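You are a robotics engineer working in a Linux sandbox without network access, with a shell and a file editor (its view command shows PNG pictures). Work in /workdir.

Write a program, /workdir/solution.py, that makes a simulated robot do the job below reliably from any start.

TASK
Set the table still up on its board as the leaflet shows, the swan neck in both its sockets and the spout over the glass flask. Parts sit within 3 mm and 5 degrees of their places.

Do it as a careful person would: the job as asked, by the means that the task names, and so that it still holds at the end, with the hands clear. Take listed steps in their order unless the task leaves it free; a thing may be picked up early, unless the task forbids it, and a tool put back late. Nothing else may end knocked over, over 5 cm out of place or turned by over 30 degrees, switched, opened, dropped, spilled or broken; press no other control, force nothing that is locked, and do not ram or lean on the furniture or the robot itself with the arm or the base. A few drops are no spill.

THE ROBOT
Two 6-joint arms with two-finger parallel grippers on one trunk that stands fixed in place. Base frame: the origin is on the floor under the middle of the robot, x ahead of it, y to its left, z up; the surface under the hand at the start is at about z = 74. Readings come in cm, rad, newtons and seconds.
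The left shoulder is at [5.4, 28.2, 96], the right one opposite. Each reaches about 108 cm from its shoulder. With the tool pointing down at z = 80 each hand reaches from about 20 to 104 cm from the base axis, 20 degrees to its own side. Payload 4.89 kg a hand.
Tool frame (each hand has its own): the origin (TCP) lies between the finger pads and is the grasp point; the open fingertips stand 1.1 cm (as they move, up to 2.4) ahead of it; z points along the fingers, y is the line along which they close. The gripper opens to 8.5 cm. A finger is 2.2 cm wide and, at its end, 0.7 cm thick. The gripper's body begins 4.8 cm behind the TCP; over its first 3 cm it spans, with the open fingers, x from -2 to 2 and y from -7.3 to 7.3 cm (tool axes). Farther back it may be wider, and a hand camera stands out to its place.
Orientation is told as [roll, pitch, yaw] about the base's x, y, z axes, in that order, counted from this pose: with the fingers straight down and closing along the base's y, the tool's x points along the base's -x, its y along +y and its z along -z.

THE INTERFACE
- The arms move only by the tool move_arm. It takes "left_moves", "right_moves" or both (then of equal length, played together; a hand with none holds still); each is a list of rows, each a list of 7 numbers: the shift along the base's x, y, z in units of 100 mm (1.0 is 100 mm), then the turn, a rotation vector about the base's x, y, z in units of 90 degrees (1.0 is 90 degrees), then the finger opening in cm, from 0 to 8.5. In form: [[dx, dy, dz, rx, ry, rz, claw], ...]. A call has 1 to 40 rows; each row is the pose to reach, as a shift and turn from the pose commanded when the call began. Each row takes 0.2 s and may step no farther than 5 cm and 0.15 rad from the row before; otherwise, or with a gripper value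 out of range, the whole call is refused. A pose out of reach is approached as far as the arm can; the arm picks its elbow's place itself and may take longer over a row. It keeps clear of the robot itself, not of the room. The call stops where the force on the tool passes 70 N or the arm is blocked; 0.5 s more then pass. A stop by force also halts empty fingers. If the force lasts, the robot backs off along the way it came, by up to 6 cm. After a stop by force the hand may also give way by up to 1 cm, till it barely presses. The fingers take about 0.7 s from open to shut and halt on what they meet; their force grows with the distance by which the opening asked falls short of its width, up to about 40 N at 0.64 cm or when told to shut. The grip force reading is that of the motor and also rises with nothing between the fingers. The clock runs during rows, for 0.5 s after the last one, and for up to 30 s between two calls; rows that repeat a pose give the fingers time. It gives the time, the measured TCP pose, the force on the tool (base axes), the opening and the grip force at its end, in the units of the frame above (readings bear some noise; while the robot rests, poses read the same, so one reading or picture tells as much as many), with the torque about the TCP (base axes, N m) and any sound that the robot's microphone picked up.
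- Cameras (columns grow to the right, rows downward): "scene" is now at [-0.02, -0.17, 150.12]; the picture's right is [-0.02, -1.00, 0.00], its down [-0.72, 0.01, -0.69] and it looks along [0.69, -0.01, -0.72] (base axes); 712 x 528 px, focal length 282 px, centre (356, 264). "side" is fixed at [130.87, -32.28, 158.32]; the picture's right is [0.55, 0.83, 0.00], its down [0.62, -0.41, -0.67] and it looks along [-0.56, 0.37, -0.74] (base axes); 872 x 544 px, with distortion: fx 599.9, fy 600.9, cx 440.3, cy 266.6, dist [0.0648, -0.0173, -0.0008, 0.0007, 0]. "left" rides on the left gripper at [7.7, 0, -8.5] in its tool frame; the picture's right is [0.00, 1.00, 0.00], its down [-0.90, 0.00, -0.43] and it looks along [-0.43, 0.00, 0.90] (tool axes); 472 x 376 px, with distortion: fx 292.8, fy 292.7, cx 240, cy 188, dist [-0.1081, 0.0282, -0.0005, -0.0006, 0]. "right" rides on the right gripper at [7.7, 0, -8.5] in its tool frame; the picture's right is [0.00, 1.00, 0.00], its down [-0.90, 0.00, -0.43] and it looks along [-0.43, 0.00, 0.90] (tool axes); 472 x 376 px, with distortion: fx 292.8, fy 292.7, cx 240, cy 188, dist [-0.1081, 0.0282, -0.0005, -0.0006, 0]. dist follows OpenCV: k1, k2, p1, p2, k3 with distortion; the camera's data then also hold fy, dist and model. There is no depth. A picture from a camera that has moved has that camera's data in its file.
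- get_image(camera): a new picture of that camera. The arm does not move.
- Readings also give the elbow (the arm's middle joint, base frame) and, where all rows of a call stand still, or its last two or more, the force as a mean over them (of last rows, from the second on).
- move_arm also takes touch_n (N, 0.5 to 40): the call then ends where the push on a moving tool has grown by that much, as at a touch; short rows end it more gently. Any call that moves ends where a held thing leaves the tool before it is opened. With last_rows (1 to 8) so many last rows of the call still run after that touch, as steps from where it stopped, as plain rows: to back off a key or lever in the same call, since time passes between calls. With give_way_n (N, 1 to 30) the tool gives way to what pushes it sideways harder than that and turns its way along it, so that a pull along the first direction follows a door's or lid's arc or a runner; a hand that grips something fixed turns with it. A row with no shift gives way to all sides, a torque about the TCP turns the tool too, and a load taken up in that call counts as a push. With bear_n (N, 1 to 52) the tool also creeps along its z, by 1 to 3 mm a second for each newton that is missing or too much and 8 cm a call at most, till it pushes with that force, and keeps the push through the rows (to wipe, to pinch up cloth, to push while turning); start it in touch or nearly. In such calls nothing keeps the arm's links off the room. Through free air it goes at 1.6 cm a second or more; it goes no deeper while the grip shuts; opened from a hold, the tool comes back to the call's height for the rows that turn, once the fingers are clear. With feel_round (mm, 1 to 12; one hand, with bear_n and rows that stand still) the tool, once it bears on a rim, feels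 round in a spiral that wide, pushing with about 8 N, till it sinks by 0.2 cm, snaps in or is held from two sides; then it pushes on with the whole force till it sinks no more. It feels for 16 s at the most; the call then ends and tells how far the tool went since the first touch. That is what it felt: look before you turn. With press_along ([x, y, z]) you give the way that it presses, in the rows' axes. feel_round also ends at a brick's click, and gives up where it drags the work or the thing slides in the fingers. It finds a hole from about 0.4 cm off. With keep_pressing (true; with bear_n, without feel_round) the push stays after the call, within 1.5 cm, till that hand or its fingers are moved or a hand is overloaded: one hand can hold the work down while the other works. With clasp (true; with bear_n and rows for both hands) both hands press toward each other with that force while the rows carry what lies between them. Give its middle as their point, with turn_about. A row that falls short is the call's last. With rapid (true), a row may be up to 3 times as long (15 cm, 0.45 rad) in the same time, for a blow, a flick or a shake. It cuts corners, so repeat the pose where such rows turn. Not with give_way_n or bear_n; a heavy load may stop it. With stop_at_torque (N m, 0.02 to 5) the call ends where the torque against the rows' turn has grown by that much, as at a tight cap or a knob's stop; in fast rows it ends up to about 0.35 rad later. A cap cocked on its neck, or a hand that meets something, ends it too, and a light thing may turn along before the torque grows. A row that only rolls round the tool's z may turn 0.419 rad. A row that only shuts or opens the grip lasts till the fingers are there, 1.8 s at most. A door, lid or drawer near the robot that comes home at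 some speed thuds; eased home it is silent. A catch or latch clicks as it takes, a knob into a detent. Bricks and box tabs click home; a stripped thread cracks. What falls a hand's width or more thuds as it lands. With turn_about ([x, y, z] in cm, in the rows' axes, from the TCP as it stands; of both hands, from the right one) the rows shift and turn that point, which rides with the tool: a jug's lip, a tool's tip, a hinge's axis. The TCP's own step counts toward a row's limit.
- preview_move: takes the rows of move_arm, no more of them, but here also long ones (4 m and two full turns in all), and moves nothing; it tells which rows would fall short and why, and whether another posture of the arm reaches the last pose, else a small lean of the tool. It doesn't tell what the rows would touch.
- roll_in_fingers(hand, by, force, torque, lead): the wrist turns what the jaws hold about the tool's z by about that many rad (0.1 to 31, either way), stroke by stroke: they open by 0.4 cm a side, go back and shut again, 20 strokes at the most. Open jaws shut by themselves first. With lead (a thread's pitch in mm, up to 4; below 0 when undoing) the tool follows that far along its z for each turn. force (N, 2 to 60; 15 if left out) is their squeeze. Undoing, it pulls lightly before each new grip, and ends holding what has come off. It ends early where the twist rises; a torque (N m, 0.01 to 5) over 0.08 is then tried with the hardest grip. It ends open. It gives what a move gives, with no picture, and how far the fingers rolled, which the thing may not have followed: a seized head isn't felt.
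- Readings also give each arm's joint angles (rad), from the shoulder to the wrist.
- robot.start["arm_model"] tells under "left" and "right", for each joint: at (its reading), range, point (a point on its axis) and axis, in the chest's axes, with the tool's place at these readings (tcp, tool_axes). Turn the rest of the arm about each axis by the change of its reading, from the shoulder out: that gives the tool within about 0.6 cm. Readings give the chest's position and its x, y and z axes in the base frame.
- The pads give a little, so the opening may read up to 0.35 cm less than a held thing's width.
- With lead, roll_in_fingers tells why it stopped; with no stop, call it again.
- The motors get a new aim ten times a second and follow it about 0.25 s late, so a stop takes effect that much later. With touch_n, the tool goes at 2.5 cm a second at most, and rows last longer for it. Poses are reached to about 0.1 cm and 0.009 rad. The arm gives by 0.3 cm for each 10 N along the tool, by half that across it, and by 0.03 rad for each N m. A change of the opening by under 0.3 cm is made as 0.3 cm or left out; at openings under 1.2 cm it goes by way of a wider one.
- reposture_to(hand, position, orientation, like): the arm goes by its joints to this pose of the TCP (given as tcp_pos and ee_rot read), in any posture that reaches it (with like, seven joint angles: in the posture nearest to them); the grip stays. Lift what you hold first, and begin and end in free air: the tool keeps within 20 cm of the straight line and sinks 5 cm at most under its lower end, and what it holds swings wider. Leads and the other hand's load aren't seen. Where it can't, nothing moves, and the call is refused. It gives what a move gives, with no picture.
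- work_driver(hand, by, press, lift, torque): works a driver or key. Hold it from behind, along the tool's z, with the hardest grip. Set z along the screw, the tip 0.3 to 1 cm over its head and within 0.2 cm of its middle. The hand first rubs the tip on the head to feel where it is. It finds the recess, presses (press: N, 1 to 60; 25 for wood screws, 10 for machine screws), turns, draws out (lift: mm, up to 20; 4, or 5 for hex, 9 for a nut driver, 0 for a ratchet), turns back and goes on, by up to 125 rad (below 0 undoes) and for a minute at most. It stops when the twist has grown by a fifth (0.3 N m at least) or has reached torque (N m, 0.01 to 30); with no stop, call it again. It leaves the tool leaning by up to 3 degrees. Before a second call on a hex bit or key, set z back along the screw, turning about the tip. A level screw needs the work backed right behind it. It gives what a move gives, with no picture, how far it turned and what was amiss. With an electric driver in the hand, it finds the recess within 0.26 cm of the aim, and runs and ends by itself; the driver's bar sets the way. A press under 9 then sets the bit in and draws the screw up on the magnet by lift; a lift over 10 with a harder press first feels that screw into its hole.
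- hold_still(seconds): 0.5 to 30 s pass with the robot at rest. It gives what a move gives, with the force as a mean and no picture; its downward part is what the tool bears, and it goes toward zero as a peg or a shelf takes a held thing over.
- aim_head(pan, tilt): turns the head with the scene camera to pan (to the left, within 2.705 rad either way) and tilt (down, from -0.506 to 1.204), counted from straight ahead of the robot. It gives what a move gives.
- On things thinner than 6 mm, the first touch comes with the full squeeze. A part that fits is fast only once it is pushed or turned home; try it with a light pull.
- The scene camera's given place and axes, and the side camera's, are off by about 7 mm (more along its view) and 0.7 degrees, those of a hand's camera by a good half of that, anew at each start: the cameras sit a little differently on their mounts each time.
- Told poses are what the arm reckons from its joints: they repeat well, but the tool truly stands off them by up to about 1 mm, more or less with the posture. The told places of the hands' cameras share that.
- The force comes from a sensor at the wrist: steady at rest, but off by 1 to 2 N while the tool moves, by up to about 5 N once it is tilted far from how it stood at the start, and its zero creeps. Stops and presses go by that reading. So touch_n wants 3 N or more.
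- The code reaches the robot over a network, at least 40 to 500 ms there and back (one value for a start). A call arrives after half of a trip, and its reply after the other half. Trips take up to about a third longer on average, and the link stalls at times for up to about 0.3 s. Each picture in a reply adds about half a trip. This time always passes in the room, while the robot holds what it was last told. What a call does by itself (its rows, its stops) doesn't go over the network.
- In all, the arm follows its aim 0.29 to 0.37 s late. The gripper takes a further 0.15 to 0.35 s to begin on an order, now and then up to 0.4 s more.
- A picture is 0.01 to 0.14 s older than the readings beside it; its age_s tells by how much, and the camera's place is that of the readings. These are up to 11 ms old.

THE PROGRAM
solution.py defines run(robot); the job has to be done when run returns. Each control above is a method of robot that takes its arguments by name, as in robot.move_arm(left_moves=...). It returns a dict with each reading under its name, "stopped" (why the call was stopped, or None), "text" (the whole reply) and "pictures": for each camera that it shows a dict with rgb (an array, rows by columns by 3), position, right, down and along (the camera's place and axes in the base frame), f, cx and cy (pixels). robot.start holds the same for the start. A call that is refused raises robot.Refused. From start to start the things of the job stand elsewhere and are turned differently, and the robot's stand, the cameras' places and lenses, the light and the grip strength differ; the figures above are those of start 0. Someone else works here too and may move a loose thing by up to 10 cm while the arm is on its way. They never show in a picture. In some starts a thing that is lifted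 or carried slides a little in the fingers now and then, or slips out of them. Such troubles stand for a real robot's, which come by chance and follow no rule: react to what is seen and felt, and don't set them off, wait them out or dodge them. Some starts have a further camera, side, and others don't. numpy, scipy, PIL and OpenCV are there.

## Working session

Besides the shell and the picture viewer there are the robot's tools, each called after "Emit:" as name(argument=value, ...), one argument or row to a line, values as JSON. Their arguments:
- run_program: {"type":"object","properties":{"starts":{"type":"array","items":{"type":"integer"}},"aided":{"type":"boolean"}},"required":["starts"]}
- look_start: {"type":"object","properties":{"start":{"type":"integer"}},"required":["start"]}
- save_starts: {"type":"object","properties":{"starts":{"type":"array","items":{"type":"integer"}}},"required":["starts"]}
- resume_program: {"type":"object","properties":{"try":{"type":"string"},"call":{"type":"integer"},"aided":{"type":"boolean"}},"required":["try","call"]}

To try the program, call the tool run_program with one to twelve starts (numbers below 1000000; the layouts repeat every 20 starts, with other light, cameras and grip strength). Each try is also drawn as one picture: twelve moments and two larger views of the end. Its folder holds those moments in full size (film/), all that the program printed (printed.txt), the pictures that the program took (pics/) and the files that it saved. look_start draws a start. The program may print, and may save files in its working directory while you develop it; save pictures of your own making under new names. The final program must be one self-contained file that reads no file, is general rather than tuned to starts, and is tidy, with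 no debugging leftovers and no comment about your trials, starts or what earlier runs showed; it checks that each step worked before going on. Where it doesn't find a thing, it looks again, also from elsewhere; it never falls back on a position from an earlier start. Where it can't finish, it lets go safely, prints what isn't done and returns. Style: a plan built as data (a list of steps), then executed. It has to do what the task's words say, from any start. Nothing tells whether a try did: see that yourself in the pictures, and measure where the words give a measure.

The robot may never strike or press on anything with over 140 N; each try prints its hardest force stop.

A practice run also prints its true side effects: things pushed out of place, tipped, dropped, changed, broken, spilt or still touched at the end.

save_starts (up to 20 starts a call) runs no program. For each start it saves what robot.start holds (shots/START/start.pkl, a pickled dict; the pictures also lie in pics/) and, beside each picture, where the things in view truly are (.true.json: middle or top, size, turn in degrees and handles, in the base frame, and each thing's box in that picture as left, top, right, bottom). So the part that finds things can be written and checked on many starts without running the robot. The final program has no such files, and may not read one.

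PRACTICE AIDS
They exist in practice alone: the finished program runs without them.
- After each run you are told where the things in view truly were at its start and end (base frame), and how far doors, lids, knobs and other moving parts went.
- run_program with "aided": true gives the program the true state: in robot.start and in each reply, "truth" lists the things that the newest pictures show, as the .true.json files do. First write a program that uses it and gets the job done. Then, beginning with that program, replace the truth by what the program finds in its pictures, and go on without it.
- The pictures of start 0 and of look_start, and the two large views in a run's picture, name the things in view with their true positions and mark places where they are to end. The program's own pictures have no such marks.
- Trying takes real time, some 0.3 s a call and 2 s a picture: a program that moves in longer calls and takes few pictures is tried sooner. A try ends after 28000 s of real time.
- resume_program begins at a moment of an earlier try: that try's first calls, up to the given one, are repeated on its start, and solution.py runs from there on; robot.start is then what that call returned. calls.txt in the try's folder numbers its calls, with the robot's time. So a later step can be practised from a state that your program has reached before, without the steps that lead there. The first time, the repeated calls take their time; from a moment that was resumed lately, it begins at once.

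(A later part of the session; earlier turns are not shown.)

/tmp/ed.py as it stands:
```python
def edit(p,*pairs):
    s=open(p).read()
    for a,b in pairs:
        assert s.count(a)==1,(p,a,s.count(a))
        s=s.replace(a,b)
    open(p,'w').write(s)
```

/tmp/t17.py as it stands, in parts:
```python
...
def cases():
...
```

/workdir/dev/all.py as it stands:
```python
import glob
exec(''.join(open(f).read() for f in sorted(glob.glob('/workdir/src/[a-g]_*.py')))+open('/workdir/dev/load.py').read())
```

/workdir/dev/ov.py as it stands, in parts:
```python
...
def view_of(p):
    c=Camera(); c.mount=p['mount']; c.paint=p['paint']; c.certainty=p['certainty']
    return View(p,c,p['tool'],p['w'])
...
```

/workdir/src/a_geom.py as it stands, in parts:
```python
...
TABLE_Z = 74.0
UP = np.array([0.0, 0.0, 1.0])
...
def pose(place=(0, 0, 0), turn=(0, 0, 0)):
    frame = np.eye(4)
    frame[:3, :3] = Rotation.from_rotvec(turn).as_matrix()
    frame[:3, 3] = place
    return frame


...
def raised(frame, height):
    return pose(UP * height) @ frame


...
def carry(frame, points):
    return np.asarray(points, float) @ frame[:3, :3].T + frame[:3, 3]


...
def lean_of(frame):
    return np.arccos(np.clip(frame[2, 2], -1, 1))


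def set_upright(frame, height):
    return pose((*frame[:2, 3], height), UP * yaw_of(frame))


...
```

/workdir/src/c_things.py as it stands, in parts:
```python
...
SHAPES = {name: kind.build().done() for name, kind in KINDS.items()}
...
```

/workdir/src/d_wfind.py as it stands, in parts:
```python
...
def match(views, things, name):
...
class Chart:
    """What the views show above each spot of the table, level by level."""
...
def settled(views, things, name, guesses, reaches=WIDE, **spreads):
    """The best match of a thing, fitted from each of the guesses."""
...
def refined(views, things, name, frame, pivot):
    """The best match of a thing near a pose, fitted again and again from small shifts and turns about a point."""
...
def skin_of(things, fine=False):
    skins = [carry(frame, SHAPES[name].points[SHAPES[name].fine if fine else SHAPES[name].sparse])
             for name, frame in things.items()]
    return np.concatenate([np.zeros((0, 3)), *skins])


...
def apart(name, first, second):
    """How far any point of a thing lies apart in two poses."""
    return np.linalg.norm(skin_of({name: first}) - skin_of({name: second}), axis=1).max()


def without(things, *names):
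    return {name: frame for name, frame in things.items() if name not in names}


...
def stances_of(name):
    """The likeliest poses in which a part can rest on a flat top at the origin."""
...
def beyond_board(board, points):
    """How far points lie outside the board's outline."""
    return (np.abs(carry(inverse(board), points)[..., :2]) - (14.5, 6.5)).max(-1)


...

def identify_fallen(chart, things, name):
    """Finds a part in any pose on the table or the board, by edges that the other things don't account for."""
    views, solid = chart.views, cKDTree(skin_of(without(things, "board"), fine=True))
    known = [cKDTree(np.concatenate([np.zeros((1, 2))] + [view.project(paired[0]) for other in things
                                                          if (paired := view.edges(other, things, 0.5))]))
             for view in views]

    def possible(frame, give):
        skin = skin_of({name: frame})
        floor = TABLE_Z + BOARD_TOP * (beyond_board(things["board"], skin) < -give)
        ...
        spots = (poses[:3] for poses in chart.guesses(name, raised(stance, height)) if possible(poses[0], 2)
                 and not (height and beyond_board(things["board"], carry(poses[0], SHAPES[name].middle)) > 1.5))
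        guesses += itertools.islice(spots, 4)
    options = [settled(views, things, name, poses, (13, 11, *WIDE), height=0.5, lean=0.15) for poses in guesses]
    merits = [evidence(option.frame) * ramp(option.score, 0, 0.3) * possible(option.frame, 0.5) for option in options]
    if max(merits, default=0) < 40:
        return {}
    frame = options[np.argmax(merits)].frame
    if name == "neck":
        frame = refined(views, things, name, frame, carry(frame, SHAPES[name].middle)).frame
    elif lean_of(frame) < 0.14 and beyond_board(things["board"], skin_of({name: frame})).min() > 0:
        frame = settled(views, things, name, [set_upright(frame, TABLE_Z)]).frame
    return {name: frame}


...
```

View /workdir/runs/025_start40/film.png

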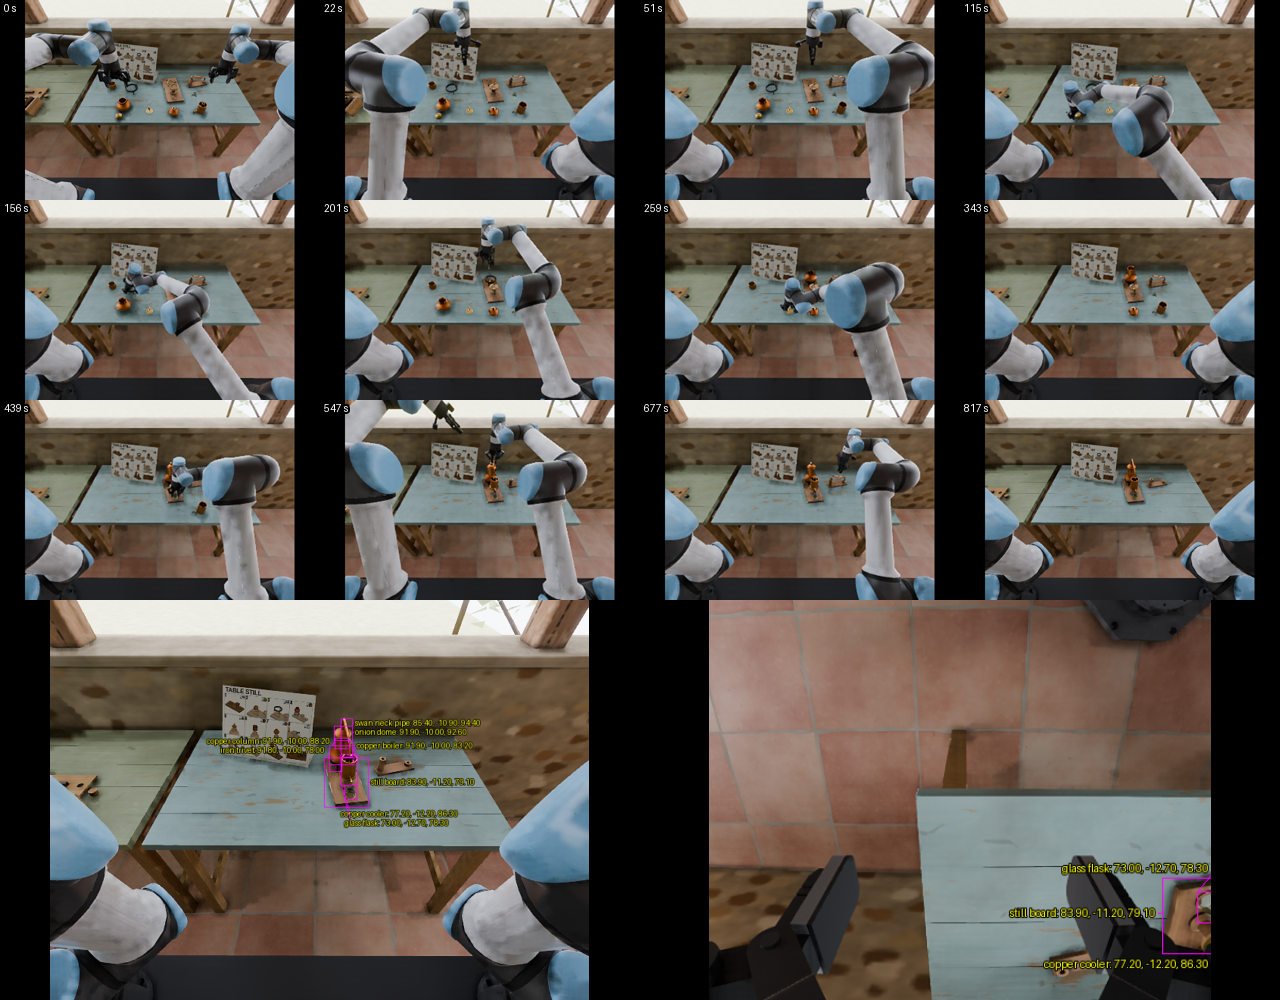

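```bash
cd /workdir && awk '$1>=385 && $1<=410' runs/024_start25/log.txt | cut -c1-260; echo ...; awk '$1>=455 && $1<=480' runs/024_start25/log.txt | cut -c1-260
```

```text
385   move r 12 take t 827.1 [64.78, 5.51, 76.54] F [-1.9, -0.2, 3.2] M [-0.05, -0.22, 0.01] w 3.16 0.0  
386   look 118 take TRUE [60.5, 0.4, 74.8] y47 t97 z73.1
387   move r 1 take t 829.0 [64.79, 5.49, 76.58] F [-1.3, -0.5, 2.7] M [0.01, -0.27, -0.07] w 1.08 38.5  
388   hold r 0 take t 830.0 [64.79, 5.49, 76.58] F [-1.3, -0.5, 2.9] M [-0.02, -0.29, -0.05] w 1.08 39.0  
389   look 119 take TRUE [61.0, 0.3, 74.8] y51 t96 z73.2
390   move r 7 take t 832.3 [64.76, 5.5, 78.54] F [-1.5, -0.7, -0.3] M [0.05, -0.23, -0.06] w 1.08 38.9  TRUE [61.0, 0.3, 76.8] y51 t96 z75.1 inhand [1.8, 6.3, 0.9]
391   move r 40 put_down/hover/travel t 841.2 [73.12, -41.64, 84.9] F [-0.5, 0.3, 1.8] M [-0.1, -0.32, 0.08] w 1.08 38.8  TRUE [72.4, -35.0, 84.9] y-102 t14 z80.0 inhand [1.8, 6.3, 1.0]
392   move r 7 put_down/hover/travel t 843.3 [74.23, -47.83, 85.56] F [-1.0, -0.2, 0.9] M [-0.14, -0.25, 0.05] w 1.08 38.9  TRUE [75.8, -41.4, 85.9] y-122 t3 z81.0 inhand [1.9, 6.3, 1.0]
393   move l 26 put_down/hover/line_up/watch t 849.5 [61.57, -33.08, 97.23] F [-0.3, 0.2, -1.1] M [-0.12, -0.08, -0.04] w 8.53 0.0  TRUE [75.9, -41.4, 85.9] y-122 t3 z81.0 inhand [-0.3, -0.0, 20.1]
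394   hold l 0 put_down/hover/line_up/watch t 850.5 [61.58, -33.07, 97.23] F [-0.3, 0.4, -0.9] M [-0.13, -0.05, -0.06] w 8.53 0.0  TRUE [75.9, -41.4, 85.9] y-122 t3 z81.0 inhand [-0.3, -0.0, 20.1]
395   look 120 put_down/hover/line_up/watch TRUE [75.9, -41.4, 85.9] y-122 t3 z81.0 inhand [1.8, 6.3, 0.9]
396   look 121 put_down/hover/line_up/watch TRUE [75.9, -41.4, 85.9] y-122 t3 z81.0 inhand [-0.3, -0.0, 20.1]
397   move r 10 put_down/hover t 856.7 [74.25, -47.77, 82.42] F [-1.2, -0.3, 2.7] M [-0.24, -0.46, 0.04] w 1.08 39.1  TRUE [75.9, -41.3, 82.9] y-122 t2 z78.0 inhand [1.8, 6.4, 1.0]
398   look 122 put_down/hover/line_up/watch TRUE [75.9, -41.3, 82.9] y-122 t2 z78.0 inhand [1.8, 6.4, 1.0]
399   look 123 put_down/hover/line_up/watch TRUE [75.9, -41.3, 82.9] y-122 t2 z78.0 inhand [2.2, 0.1, 21.8]
400   move r 1 put_down/hover t 859.8 [74.25, -47.77, 82.38] F [-1.6, -0.3, 1.3] M [-0.15, -0.36, 0.0] w 1.08 38.4  TRUE [75.8, -41.3, 82.9] y-121 t1 z77.9 inhand [1.9, 6.3, 0.9]
401   move r 30 put_down/lower t 861.1 [74.25, -47.77, 82.37] F [-1.4, -0.3, 1.5] M [-0.17, -0.37, 0.01] w 1.08 38.5  TRUE [75.8, -41.3, 82.9] y-121 t1 z77.9 inhand [1.9, 6.3, 0.9]
402   hold r 0 put_down/lower t 862.2 [74.25, -47.77, 82.37] F [-1.6, -0.2, 1.6] M [-0.17, -0.4, 0.01] w 1.08 39.2  TRUE [75.8, -41.3, 82.8] y-121 t1 z77.9 inhand [1.8, 6.3, 1.0]
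403   move r 10 put_down/lower t 863.0 [74.25, -47.77, 82.37] F [-1.5, -0.1, 1.4] M [-0.17, -0.37, 0.03] w 1.08 39.0  TRUE [75.8, -41.3, 82.8] y-121 t1 z77.9 inhand [1.8, 6.3, 1.0]
404   move r 1 put_down/let_go t 864.3 [74.26, -47.76, 82.28] F [-1.7, -0.3, 3.0] M [-0.16, -0.47, 0.0] w 2.16 0.0  
405   hold r 0 put_down/let_go t 865.3 [74.25, -47.76, 82.27] F [-2.0, -0.3, 2.8] M [-0.15, -0.48, -0.01] w 2.16 0.1  
406   move l 9 put_down/let_go/park t 866.2 [61.57, -33.08, 97.32] F [-0.4, -0.1, -1.2] M [-0.11, -0.1, 0.0] w 8.53 0.1  
407   move l 26 put_down/let_go/park t 872.1 [38.01, 61.95, 111.99] F [0.2, -0.2, 0.6] M [0.02, 0.02, -0.03] w 8.53 0.1  
408   move r 9 put_down/let_go t 874.7 [76.05, -48.75, 84.15] F [-1.3, -0.2, 2.4] M [-0.14, -0.36, 0.03] w 2.16 0.1  
409   move r 10 put_down/let_go t 877.4 [73.69, -47.88, 92.5] F [-1.2, -0.4, 2.1] M [-0.11, -0.33, -0.01] w 2.16 0.1  
410   move r 19 search/look_round/travel t 881.9 [69.86, -41.32, 101.51] F [0.0, -0.5, -0.6] M [0.06, -0.01, 0.01] w 2.16 0.2  
...
455   look 136 take TRUE [84.7, -46.7, 74.8] y-160 t97 z73.1
456   move r 1 take t 974.6 [78.77, -49.03, 76.84] F [-0.3, -0.6, -0.6] M [0.03, -0.08, -0.01] w 1.12 39.5  
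457   hold r 0 take t 975.7 [78.78, -49.03, 76.84] F [-0.3, -0.7, -0.4] M [0.04, -0.09, 0.01] w 1.12 39.1  
458   look 137 take TRUE [84.5, -46.5, 74.8] y-158 t96 z73.2
459   move r 7 take t 977.9 [78.75, -49.07, 78.82] F [-0.6, -0.8, -2.2] M [0.01, -0.08, 0.03] w 1.08 38.7  TRUE [84.5, -46.5, 76.8] y-158 t96 z75.1 inhand [1.7, 6.3, 1.1]
460   move r 31 put_down/hover/travel t 984.9 [74.21, -47.61, 85.58] F [-1.1, -1.4, 2.0] M [-0.09, -0.37, -0.09] w 1.08 38.7  TRUE [75.7, -41.2, 85.8] y-123 t3 z80.8 inhand [1.7, 6.3, 1.2]
461   move l 25 put_down/hover/line_up/watch t 990.9 [61.48, -32.99, 97.33] F [0.0, 0.4, -1.9] M [-0.17, -0.11, -0.07] w 8.53 0.0  TRUE [75.7, -41.2, 85.8] y-123 t3 z80.8 inhand [0.0, 0.0, 20.1]
462   hold l 0 put_down/hover/line_up/watch t 992.0 [61.51, -32.95, 97.32] F [-0.2, 0.0, -1.7] M [-0.13, -0.11, -0.03] w 8.53 0.1  TRUE [75.7, -41.2, 85.8] y-123 t3 z80.8 inhand [0.0, -0.0, 20.1]
463   look 138 put_down/hover/line_up/watch TRUE [75.7, -41.2, 85.8] y-123 t3 z80.8 inhand [1.7, 6.3, 1.2]
464   look 139 put_down/hover/line_up/watch TRUE [75.7, -41.2, 85.8] y-123 t3 z80.8 inhand [0.0, 0.0, 20.1]
465   move r 10 put_down/hover t 996.8 [74.33, -47.72, 84.21] F [-1.6, 0.3, 2.0] M [-0.25, -0.44, 0.07] w 1.08 38.8  TRUE [75.5, -41.1, 84.2] y-121 t2 z79.2 inhand [1.6, 6.3, 1.5]
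466   look 140 put_down/hover/line_up/watch TRUE [75.5, -41.1, 84.2] y-121 t2 z79.2 inhand [1.6, 6.3, 1.5]
467   look 141 put_down/hover/line_up/watch TRUE [75.5, -41.1, 84.2] y-121 t2 z79.1 inhand [1.5, 0.0, 20.8]
468   move r 7 put_down/hover t 1000.2 [74.44, -47.74, 83.87] F [-1.5, 0.2, 2.9] M [-0.3, -0.5, 0.07] w 1.08 38.8  TRUE [75.6, -41.1, 83.9] y-121 t1 z78.9 inhand [1.6, 6.4, 1.6]
469   look 142 put_down/hover/line_up/watch TRUE [75.6, -41.1, 83.9] y-121 t1 z78.9 inhand [1.6, 6.4, 1.6]
470   look 143 put_down/hover/line_up/watch TRUE [75.6, -41.1, 83.9] y-121 t1 z78.9 inhand [1.7, 0.1, 21.0]
471   move r 6 put_down/hover t 1004.3 [74.61, -47.86, 82.78] F [-1.7, -1.2, 3.0] M [-0.17, -0.54, -0.08] w 1.08 39.0  TRUE [75.7, -41.2, 82.9] y-121 t1 z77.9 inhand [1.7, 6.4, 1.5]
472   look 144 put_down/hover/line_up/watch TRUE [75.7, -41.2, 82.9] y-121 t1 z77.9 inhand [1.7, 6.4, 1.5]
473   look 145 put_down/hover/line_up/watch TRUE [75.7, -41.2, 82.9] y-121 t1 z78.0 inhand [2.4, 0.0, 21.7]
474   move r 1 put_down/hover t 1007.5 [74.61, -47.86, 82.79] F [-1.8, -1.1, 3.0] M [-0.19, -0.55, -0.07] w 1.08 39.2  TRUE [75.7, -41.2, 82.9] y-121 t1 z78.0 inhand [1.7, 6.4, 1.5]
475   look 146 put_down/hover/line_up/watch TRUE [75.7, -41.2, 82.9] y-121 t1 z78.0 inhand [1.7, 6.4, 1.5]
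476   look 147 put_down/hover/line_up/watch TRUE [75.7, -41.2, 82.9] y-121 t1 z78.0 inhand [2.4, 0.0, 21.7]
477   move r 1 put_down/hover t 1010.6 [74.61, -47.86, 82.79] F [-1.8, -1.0, 3.1] M [-0.19, -0.55, -0.08] w 1.08 38.8  TRUE [75.7, -41.2, 82.9] y-121 t1 z78.0 inhand [1.7, 6.4, 1.5]
478   move l 9 unload/put_down/travel/park t 1011.5 [61.51, -32.95, 97.31] F [0.3, 0.5, -2.0] M [-0.19, -0.1, -0.11] w 8.53 0.2  TRUE [75.7, -41.2, 82.9] y-121 t1 z78.0 inhand [2.4, -0.0, 21.7]
479   move l 25 unload/put_down/travel/park t 1017.2 [38.0, 61.99, 112.04] F [0.6, 0.6, 0.1] M [-0.07, 0.09, -0.03] w 8.53 0.1  TRUE [75.7, -41.2, 82.8] y-121 t1 z77.9 inhand [-37.4, -103.2, 29.7]
480   move r 34 unload/put_down/travel t 1020.1 [75.54, -48.17, 85.98] F [-1.5, -0.7, 1.6] M [0.0, -0.31, -0.04] w 0.0 31.7 stopped in row 11 (right hand): the held thing left the tool; the commanded pose is now the measured one TRUE [75.0, -39.2, 75.4] y122 t
```

```bash
cd /workdir && for s in 20 23 25 28; do echo "--- $s"; cat runs/024_start$s/printed.txt | cut -c1-200; done
```

```text
--- 20
Setback: it slipped out of the fingers.
DROP 16/32 h20 -> tilt 96 [88.2, -12.6, 76.6] call 250
Setback: dropped.
Setback: no grip brings the neck to its place.
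Setback: no grip brings the neck to its place.
Setback: no grip brings the neck to its place.
Setback: no grip brings the neck to its place.
Setback: the arm did not arrive.
Setback: the arm did not arrive.
Setback: the arm did not arrive.
Setback: the arm did not arrive.
Setback: it slipped out of the fingers.
Setback: no grip brings the neck to its place.
Setback: no grip brings the neck to its place.
Not in place: neck.
highs | search coo, search nec, search nec, search nec, search nec, search nec, search nec, search nec
final bur 0.05, tri 0.15, boi 0.27, sie 0.35, col 0.27, dom 0.18, fla 0.04, coo 0.06, nec 14.61 y-53 t94
--- 23
Setback: it slipped out of the fingers.
DROP 15/27 h20 -> tilt 97 [80.3, -5.0, 74.8] call 258
Setback: dropped.
Setback: no grip brings the neck to its place.
Setback: no grip brings the neck to its place.
Setback: no grip brings the neck to its place.
Setback: no grip brings the neck to its place.
Setback: no grip brings the neck to its place.
Setback: no grip brings the neck to its place.
Not in place: neck.
highs | search dom, search nec, search nec, search nec, search nec, search nec, search nec
final bur 0.04, tri 0.17 y38, boi 0.11, sie 0.11, col 0.04, dom 0.04, fla 0.09, coo 0.12, nec 19.76 y-23 t97
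--- 25
Setback: the boiler is not where it was.
Setback: it slipped out of the fingers.
DROP 10/28 h20 -> tilt 97 [86.2, -44.4, 74.8] call 295
Setback: dropped.
Setback: the fingers met something at the neck.
Setback: the neck is not where it was.
DROP 4/32 h12 -> tilt 97 [84.7, -46.7, 74.8] call 435
Setback: dropped.
Setback: the neck does not stay over its seat.
Setback: it slipped out of the fingers.
DROP 14/28 h20 -> tilt 97 [75.9, -24.4, 74.8] call 555
Setback: dropped.
Setback: it slipped out of the fingers.
Setback: the fingers met something at the neck.
Setback: the neck is not where it was.
Setback: the neck is not where it was.
Not in place: neck.
highs tri0.59 tri0.70 nec2.71 | slid tri, search tri=done, search boi, search dom, search nec, search nec, search nec, search nec, slid nec, search nec, search nec, slid nec, slid nec, slid nec, searc
final bur 0.05, tri 0.05, boi 0.05, sie 0.05, col 0.11, dom 0.11, fla 0.19, coo 0.15, nec 38.98 y-141 t97
--- 28
DROP 10/30 h20 -> tilt 0 [66.6, -27.6, 80.2] call 221
Setback: dropped.
DROP 0/30 h5 -> tilt 0 [66.5, -27.6, 80.2] call 250
Setback: dropped.
DROP 16/30 h20 -> tilt 92 [67.4, -11.8, 76.5] call 279
Setback: dropped.
Setback: no grip brings the neck to its place.
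Setback: no grip brings the neck to its place.
Setback: no grip brings the neck to its place.
Setback: no grip brings the neck to its place.
Setback: no grip brings the neck to its place.
Setback: no grip brings the neck to its place.
Not in place: neck.
highs | search nec, search nec, search nec, search nec, search nec, search nec, search nec, search nec
final bur 0.15, tri 0.15, boi 0.14, sie 0.14, col 0.15, dom 0.15, fla 0.06, coo 0.04, nec 14.69 y31 t92
```

```bash
cd /workdir && grep -H "left the tool" runs/*/log.txt | awk -F'[: ]+' '{print}' | sed -E 's/F \[.*\] w/w/' | cut -c1-250 | sed 's/the commanded pose is now the measured one//; s/runs\///; s/\/log.txt//; s/the held thing left the tool;//' | head -80
```

```text
017_start3:117   move l 31 seat/travel t 270.7 [51.09, 33.39, 94.7] w 0.0 18.2 stopped in row 11 (left hand):   TRUE [51.2, 33.8, 75.7] y22 t0 z74.0 inhand [-0.1, 0.4
019_start2:161   move r 29 seat/hover/travel t 362.6 [70.31, 5.68, 100.5] w 0.0 24.9 stopped in row 19 (right hand):   TRUE [65.5, 7.7, 77.0] y-69 t0 z74.1 inhand [13
019_start9:159   move r 26 seat/hover/travel t 387.4 [62.63, -41.03, 88.15] w 0.0 17.3 stopped in row 5 (right hand):   TRUE [62.9, -41.4, 76.9] y-123 t0 z74.0 inhand
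021_start21:110   move l 18 seat/hover/travel t 259.1 [52.92, 20.16, 84.79] w 0.0 17.0 stopped in row 5 (left hand):   TRUE [52.3, 20.4, 75.7] y-156 t0 z74.0 inhand [
021_start21:139   move l 28 seat/hover/travel t 317.3 [52.36, 20.37, 88.6] w 0.0 17.3 stopped in row 7 (left hand):   TRUE [52.4, 20.4, 75.7] y-159 t0 z74.0 inhand [0
022_start25:325   move l 15 put_down/travel t 678.4 [64.51, 5.58, 80.05] w 0.0 30.7 stopped in row 13 (left hand):   TRUE [61.2, 0.1, 74.8] y59 t97 z73.1 inhand [-3.9
022_start25:352   move r 40 seat/hover/travel t 738.7 [64.63, 5.74, 87.61] w 0.0 28.5 stopped in row 7 (right hand):   TRUE [60.1, 2.1, 74.8] y66 t97 z73.1 inhand [-9
022_start28:266   move r 29 seat/hover/travel t 594.8 [56.06, -35.79, 88.47] w 3.04 1.9 stopped in row 5 (right hand):   TRUE [56.4, -34.0, 78.5] y81 t0 z74.0 inhand 
022_start28:314   move r 40 seat/hover/travel/travel t 684.9 [66.51, -27.25, 93.76] w 0.0 21.6 stopped in row 6 (right hand):   TRUE [61.3, -26.2, 77.1] y-83 t152 z70
023_start21:244   move l 25 seat/hover/travel t 569.8 [50.44, -8.81, 90.01] w 0.0 13.9 stopped in row 6 (left hand):   TRUE [52.1, -9.6, 76.9] y-26 t0 z74.0 inhand [-
023_start21:271   move l 25 seat/hover/travel t 619.5 [52.1, -9.56, 87.67] w 0.0 16.2 stopped in row 4 (left hand):   TRUE [52.2, -9.4, 76.9] y-26 t1 z74.0 inhand [-0
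023_start25:163   move r 37 seat/hover/travel t 341.6 [84.93, 15.37, 96.22] w 0.28 0.1 stopped in row 20 (right hand):   TRUE [82.3, 20.1, 76.5] y100 t0 z74.0 inhand 
023_start25:308   move r 37 seat/hover/travel/travel t 633.9 [60.84, -1.77, 87.23] w 0.0 28.3 stopped in row 30 (right hand):   TRUE [70.0, -1.7, 74.8] y115 t97 z73.1
024_start20:200   move r 31 seat/hover/travel t 504.6 [60.88, -30.63, 88.06] w 0.49 0.2 stopped in row 5 (right hand):   TRUE [60.8, -29.0, 78.5] y97 t0 z74.0 inhand 
024_start20:327   move r 7 take t 875.4 [87.65, -17.19, 80.13] w 0.0 32.3 stopped in row 7 (right hand):   TRUE [87.9, -12.2, 76.5] y136 t94 z75.3 inhand [-3.1, -2.0,
024_start23:159   move r 29 seat/hover/travel t 351.5 [57.91, -25.12, 100.59] w 0.0 27.1 stopped in row 16 (right hand):   TRUE [46.3, -15.7, 77.8] y26 t30 z73.0 inha
024_start25:201   move r 7 take t 407.6 [52.89, -1.63, 82.85] w 0.0 30.8 stopped in row 7 (right hand):   TRUE [53.1, -1.5, 76.9] y168 t0 z74.0 inhand [3.1, -0.0, 5.1
024_start25:480   move r 34 unload/put_down/travel t 1020.1 [75.54, -48.17, 85.98] w 0.0 31.7 stopped in row 11 (right hand):   TRUE [75.0, -39.2, 75.4] y122 t82 z73.
024_start25:580   move r 23 put_down/travel t 1233.4 [79.07, -27.03, 81.81] w 0.0 29.1 stopped in row 6 (right hand):   TRUE [76.2, -24.5, 74.8] y89 t97 z73.1 inhand 
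024_start27:247   move r 15 seat/hover/travel t 634.7 [87.04, -21.07, 91.71] w 0.0 21.9 stopped in row 5 (right hand):   TRUE [87.2, -22.0, 80.9] y-79 t4 z75.7 inhand
024_start32:45   move l 7 take t 119.4 [58.35, -14.21, 78.81] w 2.88 1.7 stopped in row 7 (left hand):   TRUE [58.2, -14.2, 75.7] y71 t0 z74.0 inhand [0.1, -0.1, 3.1]
024_start32:227   move r 39 seat/hover/travel t 522.0 [61.72, -33.24, 93.77] w 3.32 2.3 stopped in row 16 (right hand):   TRUE [59.9, -35.0, 78.5] y162 t0 z74.0 inhan
```

```bash
cd /workdir && grep -nE "TROUBLE|NOTE search|refind|move (left|right)|met some| take t" runs/024_start25/log.txt | awk -F: '$1>380' | cut -c1-230 | head -80; cat dev/ov.py; cat /tmp/t17.py
```

```text
395:   NOTE search neck err [2.47, -4.14, 2.01] 0.8 lean 94 False
400:   refind 0 neck err [2.43, -4.16, 2.01] 0.7 [0.61, 0.47, 0.83, 0.68, 269.0]
401:   move right cost 13.2 tilt -54 w 1.0 True
402:314   move r 1 take t 642.5 [80.72, -47.71, 80.63] F [-1.1, 0.0, -1.0] M [0.01, -0.16, 0.06] w 3.16 0.0  
403:315   move r 13 take t 646.0 [80.63, -47.71, 76.36] F [-1.3, -0.7, -0.8] M [-0.03, -0.22, 0.13] w 3.16 0.1 stopped in row 13 (right hand): touch's line, as far along as the tool got 
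404:316   move r 1 take t 646.9 [80.63, -47.71, 76.37] F [-1.3, -0.9, -1.2] M [-0.03, -0.22, 0.12] w 3.16 0.0  
405:317   hold r 0 take t 648.0 [80.63, -47.71, 76.37] F [-1.1, -1.2, -1.1] M [0.01, -0.19, 0.13] w 3.16 0.3  
406:318   move r 8 take t 650.2 [80.67, -47.78, 80.61] F [-1.2, 0.4, -2.3] M [-0.16, -0.25, 0.04] w 3.16 0.0  
407:   TROUBLE the fingers met something at the neck
420:   NOTE search neck err [2.47, -4.15, 2.33] 0.5 lean 97 False
424:   refind 0 neck err [2.42, -4.17, 2.33] 0.5 [0.64, 0.45, 0.81, 0.71, 338.0]
425:   move right cost 4.6 tilt 1 w 1.0 False
426:333   move r 1 take t 694.5 [84.95, -42.14, 80.92] F [-0.4, 0.0, -1.2] M [0.0, -0.1, 0.0] w 3.2 0.1  
427:334   move r 12 take t 697.6 [84.93, -42.12, 76.68] F [-1.4, -0.4, -1.1] M [0.05, -0.2, 0.03] w 3.2 0.1  
429:   refind 0 neck err [2.41, -4.2, 2.33] 0.6 [0.64, 0.4, 0.82, 0.66, 308.0]
430:336   move r 1 take t 699.2 [84.93, -42.14, 76.68] F [-0.3, -0.1, -1.4] M [0.04, -0.03, 0.01] w 1.08 38.6  
431:337   hold r 0 take t 700.2 [84.93, -42.14, 76.68] F [-0.5, -0.7, -1.2] M [0.08, -0.05, 0.02] w 1.08 39.0  
433:339   move r 7 take t 702.5 [84.95, -42.16, 78.69] F [-0.3, -0.3, -2.8] M [0.03, -0.08, 0.0] w 1.08 38.9  TRUE [86.2, -44.4, 76.8] y-150 t97 z75.1 inhand [-0.8, 2.2, 2.2]
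455:   NOTE search neck err [-3.32, 3.26, 1.98] 0.3 lean 95 False
460:   refind 0 neck err [-3.39, 3.25, 1.99] 0.6 [0.33, 0.46, 0.77, 0.54, 192.0]
461:   move right cost 8.9 tilt 45 w 1.0 False
462:363   move r 1 take t 770.4 [64.99, 5.35, 80.54] F [-1.9, -0.1, 1.2] M [-0.1, -0.3, -0.03] w 3.16 0.0  
463:364   move r 12 take t 773.5 [64.97, 5.29, 76.51] F [-1.1, -0.4, 3.3] M [-0.04, -0.21, 0.02] w 3.16 0.0  
465:   TROUBLE the neck is not where it was
466:366   move r 1 take t 774.5 [64.97, 5.29, 76.51] F [-1.4, -0.2, 3.5] M [-0.05, -0.22, 0.01] w 3.16 0.0  
467:367   hold r 0 take t 775.6 [64.97, 5.29, 76.51] F [-1.1, -0.5, 3.6] M [-0.02, -0.2, 0.01] w 3.16 0.1  
468:368   move r 8 take t 777.8 [64.99, 5.36, 80.57] F [-1.4, -0.3, 2.4] M [-0.17, -0.32, -0.04] w 3.16 0.0  
481:   NOTE search neck err [-3.37, 3.31, 1.73] 0.2 lean 92 False
486:   refind 0 neck err [-3.48, 3.27, 1.75] 1.0 [0.55, 0.62, 0.81, 0.7, 196.0]
487:   move right cost 8.8 tilt 42 w 1.0 False
488:384   move r 1 take t 824.0 [64.82, 5.48, 80.51] F [-2.0, 0.1, 1.6] M [-0.16, -0.33, -0.02] w 3.16 0.0  
489:385   move r 12 take t 827.1 [64.78, 5.51, 76.54] F [-1.9, -0.2, 3.2] M [-0.05, -0.22, 0.01] w 3.16 0.0  
491:   refind 0 neck err [-3.5, 3.26, 1.76] 1.3 [0.62, 0.56, 0.7, 0.78, 172.0]
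492:387   move r 1 take t 829.0 [64.79, 5.49, 76.58] F [-1.3, -0.5, 2.7] M [0.01, -0.27, -0.07] w 1.08 38.5  
493:388   hold r 0 take t 830.0 [64.79, 5.49, 76.58] F [-1.3, -0.5, 2.9] M [-0.02, -0.29, -0.05] w 1.08 39.0  
495:390   move r 7 take t 832.3 [64.76, 5.5, 78.54] F [-1.5, -0.7, -0.3] M [0.05, -0.23, -0.06] w 1.08 38.9  TRUE [61.0, 0.3, 76.8] y51 t96 z75.1 inhand [1.8, 6.3, 0.9]
533:   NOTE search neck err [0.35, -0.62, 0.6] 0.5 lean 6 False
537:   refind 0 neck err [0.33, -0.63, 0.6] 0.3 [0.71, 0.72, 0.76, 0.95, 142.0]
540:   refind 0 neck err [0.31, -0.6, 0.6] -0.0 [0.64, 0.63, 0.64, 0.94, 196.0]
541:   move right cost 1.3 tilt 23 w 1.0 True
542:426   move r 1 take t 914.5 [75.29, -40.69, 89.82] F [-1.2, -0.8, -2.6] M [0.18, -0.26, 0.02] w 3.16 0.0  
543:427   move r 15 take t 918.2 [75.26, -40.75, 84.1] F [-1.3, 0.6, -2.4] M [0.0, -0.26, -0.06] w 3.16 0.0  
545:   refind 0 neck err [0.32, -0.59, 0.6] -0.0 [0.53, 0.52, 0.62, 0.88, 251.0]
546:429   move r 1 take t 920.0 [75.26, -40.75, 84.1] F [-1.2, 0.2, -2.4] M [0.05, -0.26, -0.03] w 1.08 38.6  
547:430   hold r 0 take t 921.0 [75.26, -40.75, 84.1] F [-1.1, 0.5, -2.4] M [0.01, -0.26, -0.03] w 1.08 38.4  
549:432   move r 7 take t 923.4 [75.25, -40.73, 86.08] F [-1.4, 0.1, -4.2] M [0.1, -0.33, -0.05] w 1.08 39.4  TRUE [75.2, -41.0, 82.9] y-125 t6 z77.4 inhand [1.5, 0.2, 2.8]
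553:   TROUBLE dropped
569:   NOTE search neck err [1.74, -4.47, 1.88] -0.0 lean 93 False
573:   refind 0 neck err [1.69, -4.5, 1.89] -0.5 [0.52, 0.38, 0.63, 0.84, 195.0]
574:   move right cost 7.5 tilt 43 w 1.0 False
575:453   move r 1 take t 970.2 [78.77, -49.03, 80.75] F [-1.2, 0.2, -1.2] M [-0.04, -0.18, 0.06] w 3.16 0.1  
576:454   move r 11 take t 973.0 [78.77, -49.02, 76.82] F [-0.5, -0.4, -0.9] M [0.06, -0.1, 0.03] w 3.16 0.0  
578:   refind 0 neck err [1.69, -4.51, 1.87] -0.7 [0.34, 0.35, 0.49, 0.78, 170.0]
579:456   move r 1 take t 974.6 [78.77, -49.03, 76.84] F [-0.3, -0.6, -0.6] M [0.03, -0.08, -0.01] w 1.12 39.5  
580:457   hold r 0 take t 975.7 [78.78, -49.03, 76.84] F [-0.3, -0.7, -0.4] M [0.04, -0.09, 0.01] w 1.12 39.1  
582:459   move r 7 take t 977.9 [78.75, -49.07, 78.82] F [-0.6, -0.8, -2.2] M [0.01, -0.08, 0.03] w 1.08 38.7  TRUE [84.5, -46.5, 76.8] y-158 t96 z75.1 inhand [1.7, 6.3, 1.1]
614:   TROUBLE the neck does not stay over its seat
619:   TROUBLE it slipped out of the fingers
636:   NOTE search neck err [4.04, 2.44, 0.54] -0.5 lean 78 False
640:   refind 0 neck err [4.04, 2.42, 0.54] -0.6 [0.64, 0.67, 0.84, 0.72, 235.0]
641:   move right cost 5.3 tilt -28 w 1.0 False
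642:499   move r 1 take t 1065.2 [72.37, -33.38, 81.25] F [-1.3, -0.1, -2.3] M [0.08, -0.29, -0.04] w 3.16 0.0  
643:500   move r 11 take t 1068.1 [72.36, -33.39, 77.44] F [-0.9, 0.2, -3.5] M [0.1, -0.28, -0.03] w 3.16 0.0  
645:   refind 0 neck err [4.03, 2.43, 0.54] -0.5 [0.52, 0.53, 0.78, 0.66, 140.0]
646:502   move r 1 take t 1069.9 [72.34, -33.37, 77.43] F [-1.6, -0.4, -2.6] M [0.15, -0.45, -0.01] w 1.12 39.0  
647:503   hold r 0 take t 1070.9 [72.34, -33.37, 77.43] F [-1.2, -0.3, -2.8] M [0.17, -0.43, 0.0] w 1.12 38.4  
649:505   move r 7 take t 1073.2 [72.32, -33.34, 79.33] F [-1.8, -0.1, -4.5] M [0.2, -0.43, -0.06] w 1.12 38.5  TRUE [74.6, -39.2, 77.3] y119 t81 z75.5 inhand [-1.8, 6.3, 1.1]
698:   NOTE search neck err [0.09, -0.1, -0.0] 0.3 lean 0 False
702:   refind 0 neck err [0.08, -0.08, 0.0] 0.3 [0.67, 0.68, 0.77, 0.91, 137.0]
705:   refind 0 neck err [0.04, -0.08, 0.01] 0.0 [0.65, 0.65, 0.68, 0.9, 194.0]
706:   move right cost 1.4 tilt 27 w 1.0 True
707:546   move r 1 take t 1161.7 [75.49, -41.21, 89.69] F [-1.2, 0.1, -1.6] M [0.06, -0.2, -0.05] w 3.2 0.2  
708:547   move r 16 take t 1165.6 [75.5, -41.2, 83.49] F [-1.5, 0.0, -2.0] M [0.1, -0.23, -0.06] w 3.2 0.1  
710:   refind 0 neck err [0.06, -0.04, 0.01] -0.0 [0.59, 0.52, 0.6, 0.78, 252.0]
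711:549   move r 1 take t 1167.5 [75.5, -41.2, 83.49] F [-1.2, -0.3, -2.5] M [0.15, -0.2, -0.03] w 1.08 38.5  
712:550   hold r 0 take t 1168.5 [75.5, -41.2, 83.49] F [-1.6, -0.3, -2.1] M [0.14, -0.25, -0.04] w 1.08 39.1  
714:552   move r 7 take t 1170.9 [75.53, -41.18, 85.51] F [-1.3, 0.4, -3.3] M [0.07, -0.23, -0.08] w 1.08 38.8  TRUE [75.5, -41.1, 82.3] y-122 t0 z77.4 inhand [1.4, 0.1, 2.9]
719:   TROUBLE dropped
735:   NOTE search neck err [-4.63, 0.25, 1.42] -0.6 lean 89 False
739:   refind 0 neck err [-4.65, 0.3, 1.42] -0.6 [0.55, 0.42, 0.82, 0.69, 326.0]
# overlay helper: python dev/ov.py RUN idx [idx..]  (draws true poses in green, believed in red)
exec(open('/workdir/dev/all.py').read())
def shots(run): return pickle.load(open(glob.glob(f'/workdir/runs/{run}*')[0]+'/shots.pkl','rb'))
def view_of(p):
    c=Camera(); c.mount=p['mount']; c.paint=p['paint']; c.certainty=p['certainty']
    return View(p,c,p['tool'],p['w'])
def truth_of(p): return {SHORT[t['name']]:trueframe(t) for t in p['truth'] or [] if t['name'] in SHORT}
def believed(p):
    T=dict(p['things'])
    if p['held'] is not None: T[p['part']]=p['tool']@p['held']
    return T
def draw(v,sets,z=2,box=None,gam=.7):
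    im=(255*(v.rgb[...,::-1]/255.)**gam).astype(np.uint8); im=cv2.resize(im,None,fx=z,fy=z,interpolation=cv2.INTER_CUBIC)
    for T,col in sets:
        for k in T:
            e=v.edges(k,T,1.5)
            if e is None: continue
            for q in v.project(e[0]): cv2.circle(im,tuple(np.round(((q+.5)*z-.5)*8).astype(int)),6,col,-1,cv2.LINE_AA,3)
    if box is not None: im=im[int(box[1]*z):int(box[3]*z),int(box[0]*z):int(box[2]*z)]
    return im[::-1,::-1] if v.tool is not None else im
if __name__=='__main__' and len(sys.argv)>2 and sys.argv[0].endswith('ov.py'):
    S=shots(sys.argv[1]); ims=[]
    for i in sys.argv[2:]:
        p=S[int(i.rstrip('tn'))]; v=view_of(p)
        ims.append(draw(v,[] if i.endswith('n') else [(truth_of(p),(0,255,0))] if i.endswith('t') else [(believed(p),(0,0,255))],1.7))
    sheet(ims,2,'/workdir/dev/a.png')
exec(open('dev/ov.py').read())
def cases():
    for run in sorted(glob.glob('runs/02[0-9]_*')):
        try: S=pickle.load(open(run+'/shots.pkl','rb'))
        except Exception: continue
        seen=set()
        for i,p in enumerate(S[:-2]):
            if p['part']=='neck' and all(q['tag']=='search/look_round' for q in S[i:i+3]) and S[i-1]['tag']!='search/look_round':
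                t=[t for q in S[i:i+3] for t in q['truth'] or [] if t['name']=='swan neck pipe']
                if t and t[0]['tilt']>3 and tuple(t[0]['centre']) not in seen:
                    seen.add(tuple(t[0]['centre'])); yield run[5:],i,S[i:i+3],t[0]
if __name__=='__main__':
  for run,i,P,t in cases():
    if sys.argv[1:] and not any(a in run for a in sys.argv[1:]): continue
    V=[view_of(p) for p in P]; T=without(P[0]['things'],'neck'); c=np.array(t['centre']); t0=time.time()
    ch=Chart(V,c[:2]-27,c[:2]+33,on_wood=True)
    G=neck_guesses(ch,T); t1=time.time()
    f=identify_fallen(ch,T,'neck').get('neck')
    d=lambda f:'%.2f t%.0f'%(np.linalg.norm(carry(f,SHAPES['neck'].middle)-c),np.degrees(lean_of(f)))
    print(run,i,'t%d'%t['tilt'],'| guess',d(G[0][0]),'|',d(f)+' e%.2f'%match(V,{**T,'neck':f},'neck').edges if f is not None else 'NONE','%.1f %.1fs'%(t1-t0,time.time()-t1),flush=True)
```

```bash
cd /workdir && cat > /tmp/e1.py <<'EOF'
exec(open('/tmp/ed.py').read())
edit('src/d_wfind.py',
('''    if name == "neck":
        frame = refined(views, things, name, frame, carry(frame, SHAPES[name].middle)).frame
    elif lean_of(frame) < 0.14 and beyond_board(things["board"], skin_of({name: frame})).min() > 0:
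        frame = settled(views, things, name, [set_upright(frame, TABLE_Z)]).frame
    return {name: frame}
''','''    if name == "neck":
        frame = refined(views, things, name, frame, carry(frame, SHAPES[name].middle)).frame
    return {name: bedded(views, things, name, frame)}
'''),
('''def identify_fallen(chart, things, name):
''','''def bedded(views, things, name, frame):
    """A part's pose laid flat on the table in its nearest stance, unless the views speak against that."""
    middle, ups = carry(frame, SHAPES[name].middle), [frame[:3, :3] @ stance[2, :3] for stance in stances_of(name)]
    turn = Rotation.align_vectors([UP], [max(ups, key=lambda up: up[2])])[0].as_rotvec()
    level = pose(middle, turn) @ pose(-middle) @ frame
    level = raised(level, TABLE_Z - skin_of({name: level}, fine=True)[:, 2].min())
    if apart(name, level, frame) > 1.4:
        return frame
    flat, free = settled(views, things, name, [level]), match(views, {**things, name: frame}, name)
    return flat.frame if flat.edges > 0.85 * free.edges else frame


def identify_fallen(chart, things, name):
'''))
EOF
python /tmp/e1.py; cat dev/all.py; cat > /tmp/t22.py <<'EOF'
import sys; A=sys.argv; __name__='x'
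exec(open('/tmp/t17.py').read())
print([round(np.degrees(lean_of(s)),1) for s in stances_of('neck')])
_b=bedded; R=[]
def bedded(v,t,n,f): R[:]=[f]; return _b(v,t,n,f)
for run,i,P,t in cases():
    V=[view_of(p) for p in P]; T=without(P[0]['things'],'neck'); c=np.array(t['centre'])
    ch=Chart(V,c[:2]-27,c[:2]+33,on_wood=True)
    f=identify_fallen(ch,T,'neck').get('neck')
    d=lambda f:'%s t%.0f e%.2f'%(np.round(carry(f,SHAPES['neck'].middle)-c,2),np.degrees(lean_of(f)),match(V,{**T,'neck':f},'neck').edges)
    print(run,i,'t%d'%t['tilt'],t['centre'][2],'|',(d(R[0])+' | '+(d(f) if f is not R[0] else 'same')) if f is not None else 'NONE',flush=True)
EOF
timeout 550 python /tmp/t22.py
```

```text
import glob
exec(''.join(open(f).read() for f in sorted(glob.glob('/workdir/src/[a-g]_*.py')))+open('/workdir/dev/load.py').read())
[np.float64(0.0), np.float64(96.3), np.float64(96.3)]
022_start21 99 t97 74.8 | [ 0.19  0.02 -0.02] t96 e0.78 | [ 0.19  0.03 -0.01] t96 e0.77
022_start25 96 t97 74.8 | [ 0.04  0.04 -0.2 ] t91 e0.71 | [ 0.05  0.05 -0.01] t96 e0.68
022_start25 102 t97 74.8 | [-0.12  0.07  0.06] t96 e0.76 | [-0.1   0.07 -0.  ] t96 e0.77
022_start25 108 t97 74.8 | [ 0.04  0.05 -0.31] t90 e0.70 | [ 0.04  0.01 -0.01] t96 e0.67
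022_start28 99 t116 75.6 | [ 0.15  0.07 -0.09] t118 e0.73 | same
022_start28 108 t97 74.8 | [ 0.01  0.17 -0.04] t100 e0.74 | [ 0.03  0.19 -0.01] t96 e0.74
022_start28 114 t7 80.9 | [-0.01  0.08 -0.31] t8 e0.79 | same
023_start21 116 t97 74.8 | [0.11 0.02 0.03] t100 e0.72 | [ 0.11  0.02 -0.01] t96 e0.71
023_start21 125 t14 93.0 | [ 0.01  0.1  -0.1 ] t15 e0.70 | same
023_start25 99 t97 74.8 | [ 0.31  0.12 -0.09] t95 e0.77 | [ 0.29  0.13 -0.01] t96 e0.76
023_start25 124 t5 80.9 | [ 0.07  0.08 -0.22] t5 e0.75 | same
023_start28 93 t97 74.8 | [-0.07  0.11 -0.23] t91 e0.75 | [-0.03  0.07 -0.01] t96 e0.75
023_start28 99 t97 74.8 | [-0.05  0.02 -0.19] t93 e0.77 | [-0.03 -0.01 -0.01] t96 e0.76
023_start28 105 t114 75.5 | [-0.06  0.03 -0.04] t114 e0.80 | same
023_start28 111 t119 75.7 | [-0.07  0.01 -0.02] t118 e0.77 | same
024_start20 84 t96 76.6 | [ 0.04  0.04 -0.16] t97 e0.77 | same
024_start20 102 t94 76.5 | [0.03 0.07 0.07] t94 e0.75 | same
024_start21 77 t97 74.8 | [-0.01 -0.1  -0.02] t97 e0.72 | [-0.01 -0.1  -0.01] t96 e0.71
024_start21 82 t96 74.8 | [ 0.12 -0.08 -0.13] t95 e0.71 | [ 0.06 -0.09 -0.01] t96 e0.71
024_start21 88 t97 74.8 | [ 0.04 -0.04 -0.18] t99 e0.70 | [ 0.02 -0.14 -0.01] t96 e0.68
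024_start21 95 t116 75.6 | [ 0.15  0.05 -0.13] t119 e0.78 | same
024_start23 85 t97 74.8 | [ 0.12  0.14 -0.19] t96 e0.76 | [ 0.09  0.13 -0.01] t96 e0.73
024_start25 99 t97 74.8 | [ 0.14 -0.09  0.09] t96 e0.72 | [ 0.17 -0.1  -0.  ] t96 e0.71
024_start25 109 t97 74.8 | [ 0.08  0.1  -0.22] t93 e0.68 | [ 0.09  0.09 -0.01] t96 e0.68
024_start25 124 t7 80.9 | [ 0.18 -0.11 -0.22] t6 e0.76 | same
024_start25 132 t97 74.8 | [ 0.14 -0.08 -0.04] t93 e0.69 | [ 0.16 -0.1  -0.01] t96 e0.69
024_start25 148 t81 75.4 | [ 0.16  0.   -0.15] t78 e0.73 | same
024_start25 170 t97 74.8 | [ 0.05  0.04 -0.17] t89 e0.70 | [ 0.09 -0.03 -0.01] t96 e0.67
024_start25 176 t97 74.8 | [ 0.06  0.03 -0.25] t90 e0.70 | [ 0.09 -0.02 -0.01] t96 e0.70
024_start25 182 t97 74.8 | [ 0.12  0.12 -0.24] t94 e0.68 | [ 0.08  0.09 -0.01] t96 e0.68
024_start27 84 t4 80.9 | [ 0.04  0.06 -0.18] t4 e0.82 | same
024_start27 92 t97 74.8 | [ 0.04  0.02 -0.04] t96 e0.80 | [ 0.05  0.02 -0.01] t96 e0.79
024_start27 98 t97 74.8 | [ 0.08  0.03 -0.11] t99 e0.74 | [ 0.06 -0.03 -0.01] t96 e0.72
024_start27 120 t97 74.8 | [ 0.16  0.1  -0.04] t98 e0.80 | [ 0.14  0.09 -0.01] t96 e0.81
024_start27 126 t97 74.8 | [ 0.2   0.01 -0.08] t98 e0.79 | [ 0.21  0.02 -0.01] t96 e0.78
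024_start28 93 t92 76.5 | [-0.04  0.11 -0.05] t91 e0.74 | same
024_start32 107 t97 76.0 | [-0.04 -0.03 -0.1 ] t96 e0.76 | same
```

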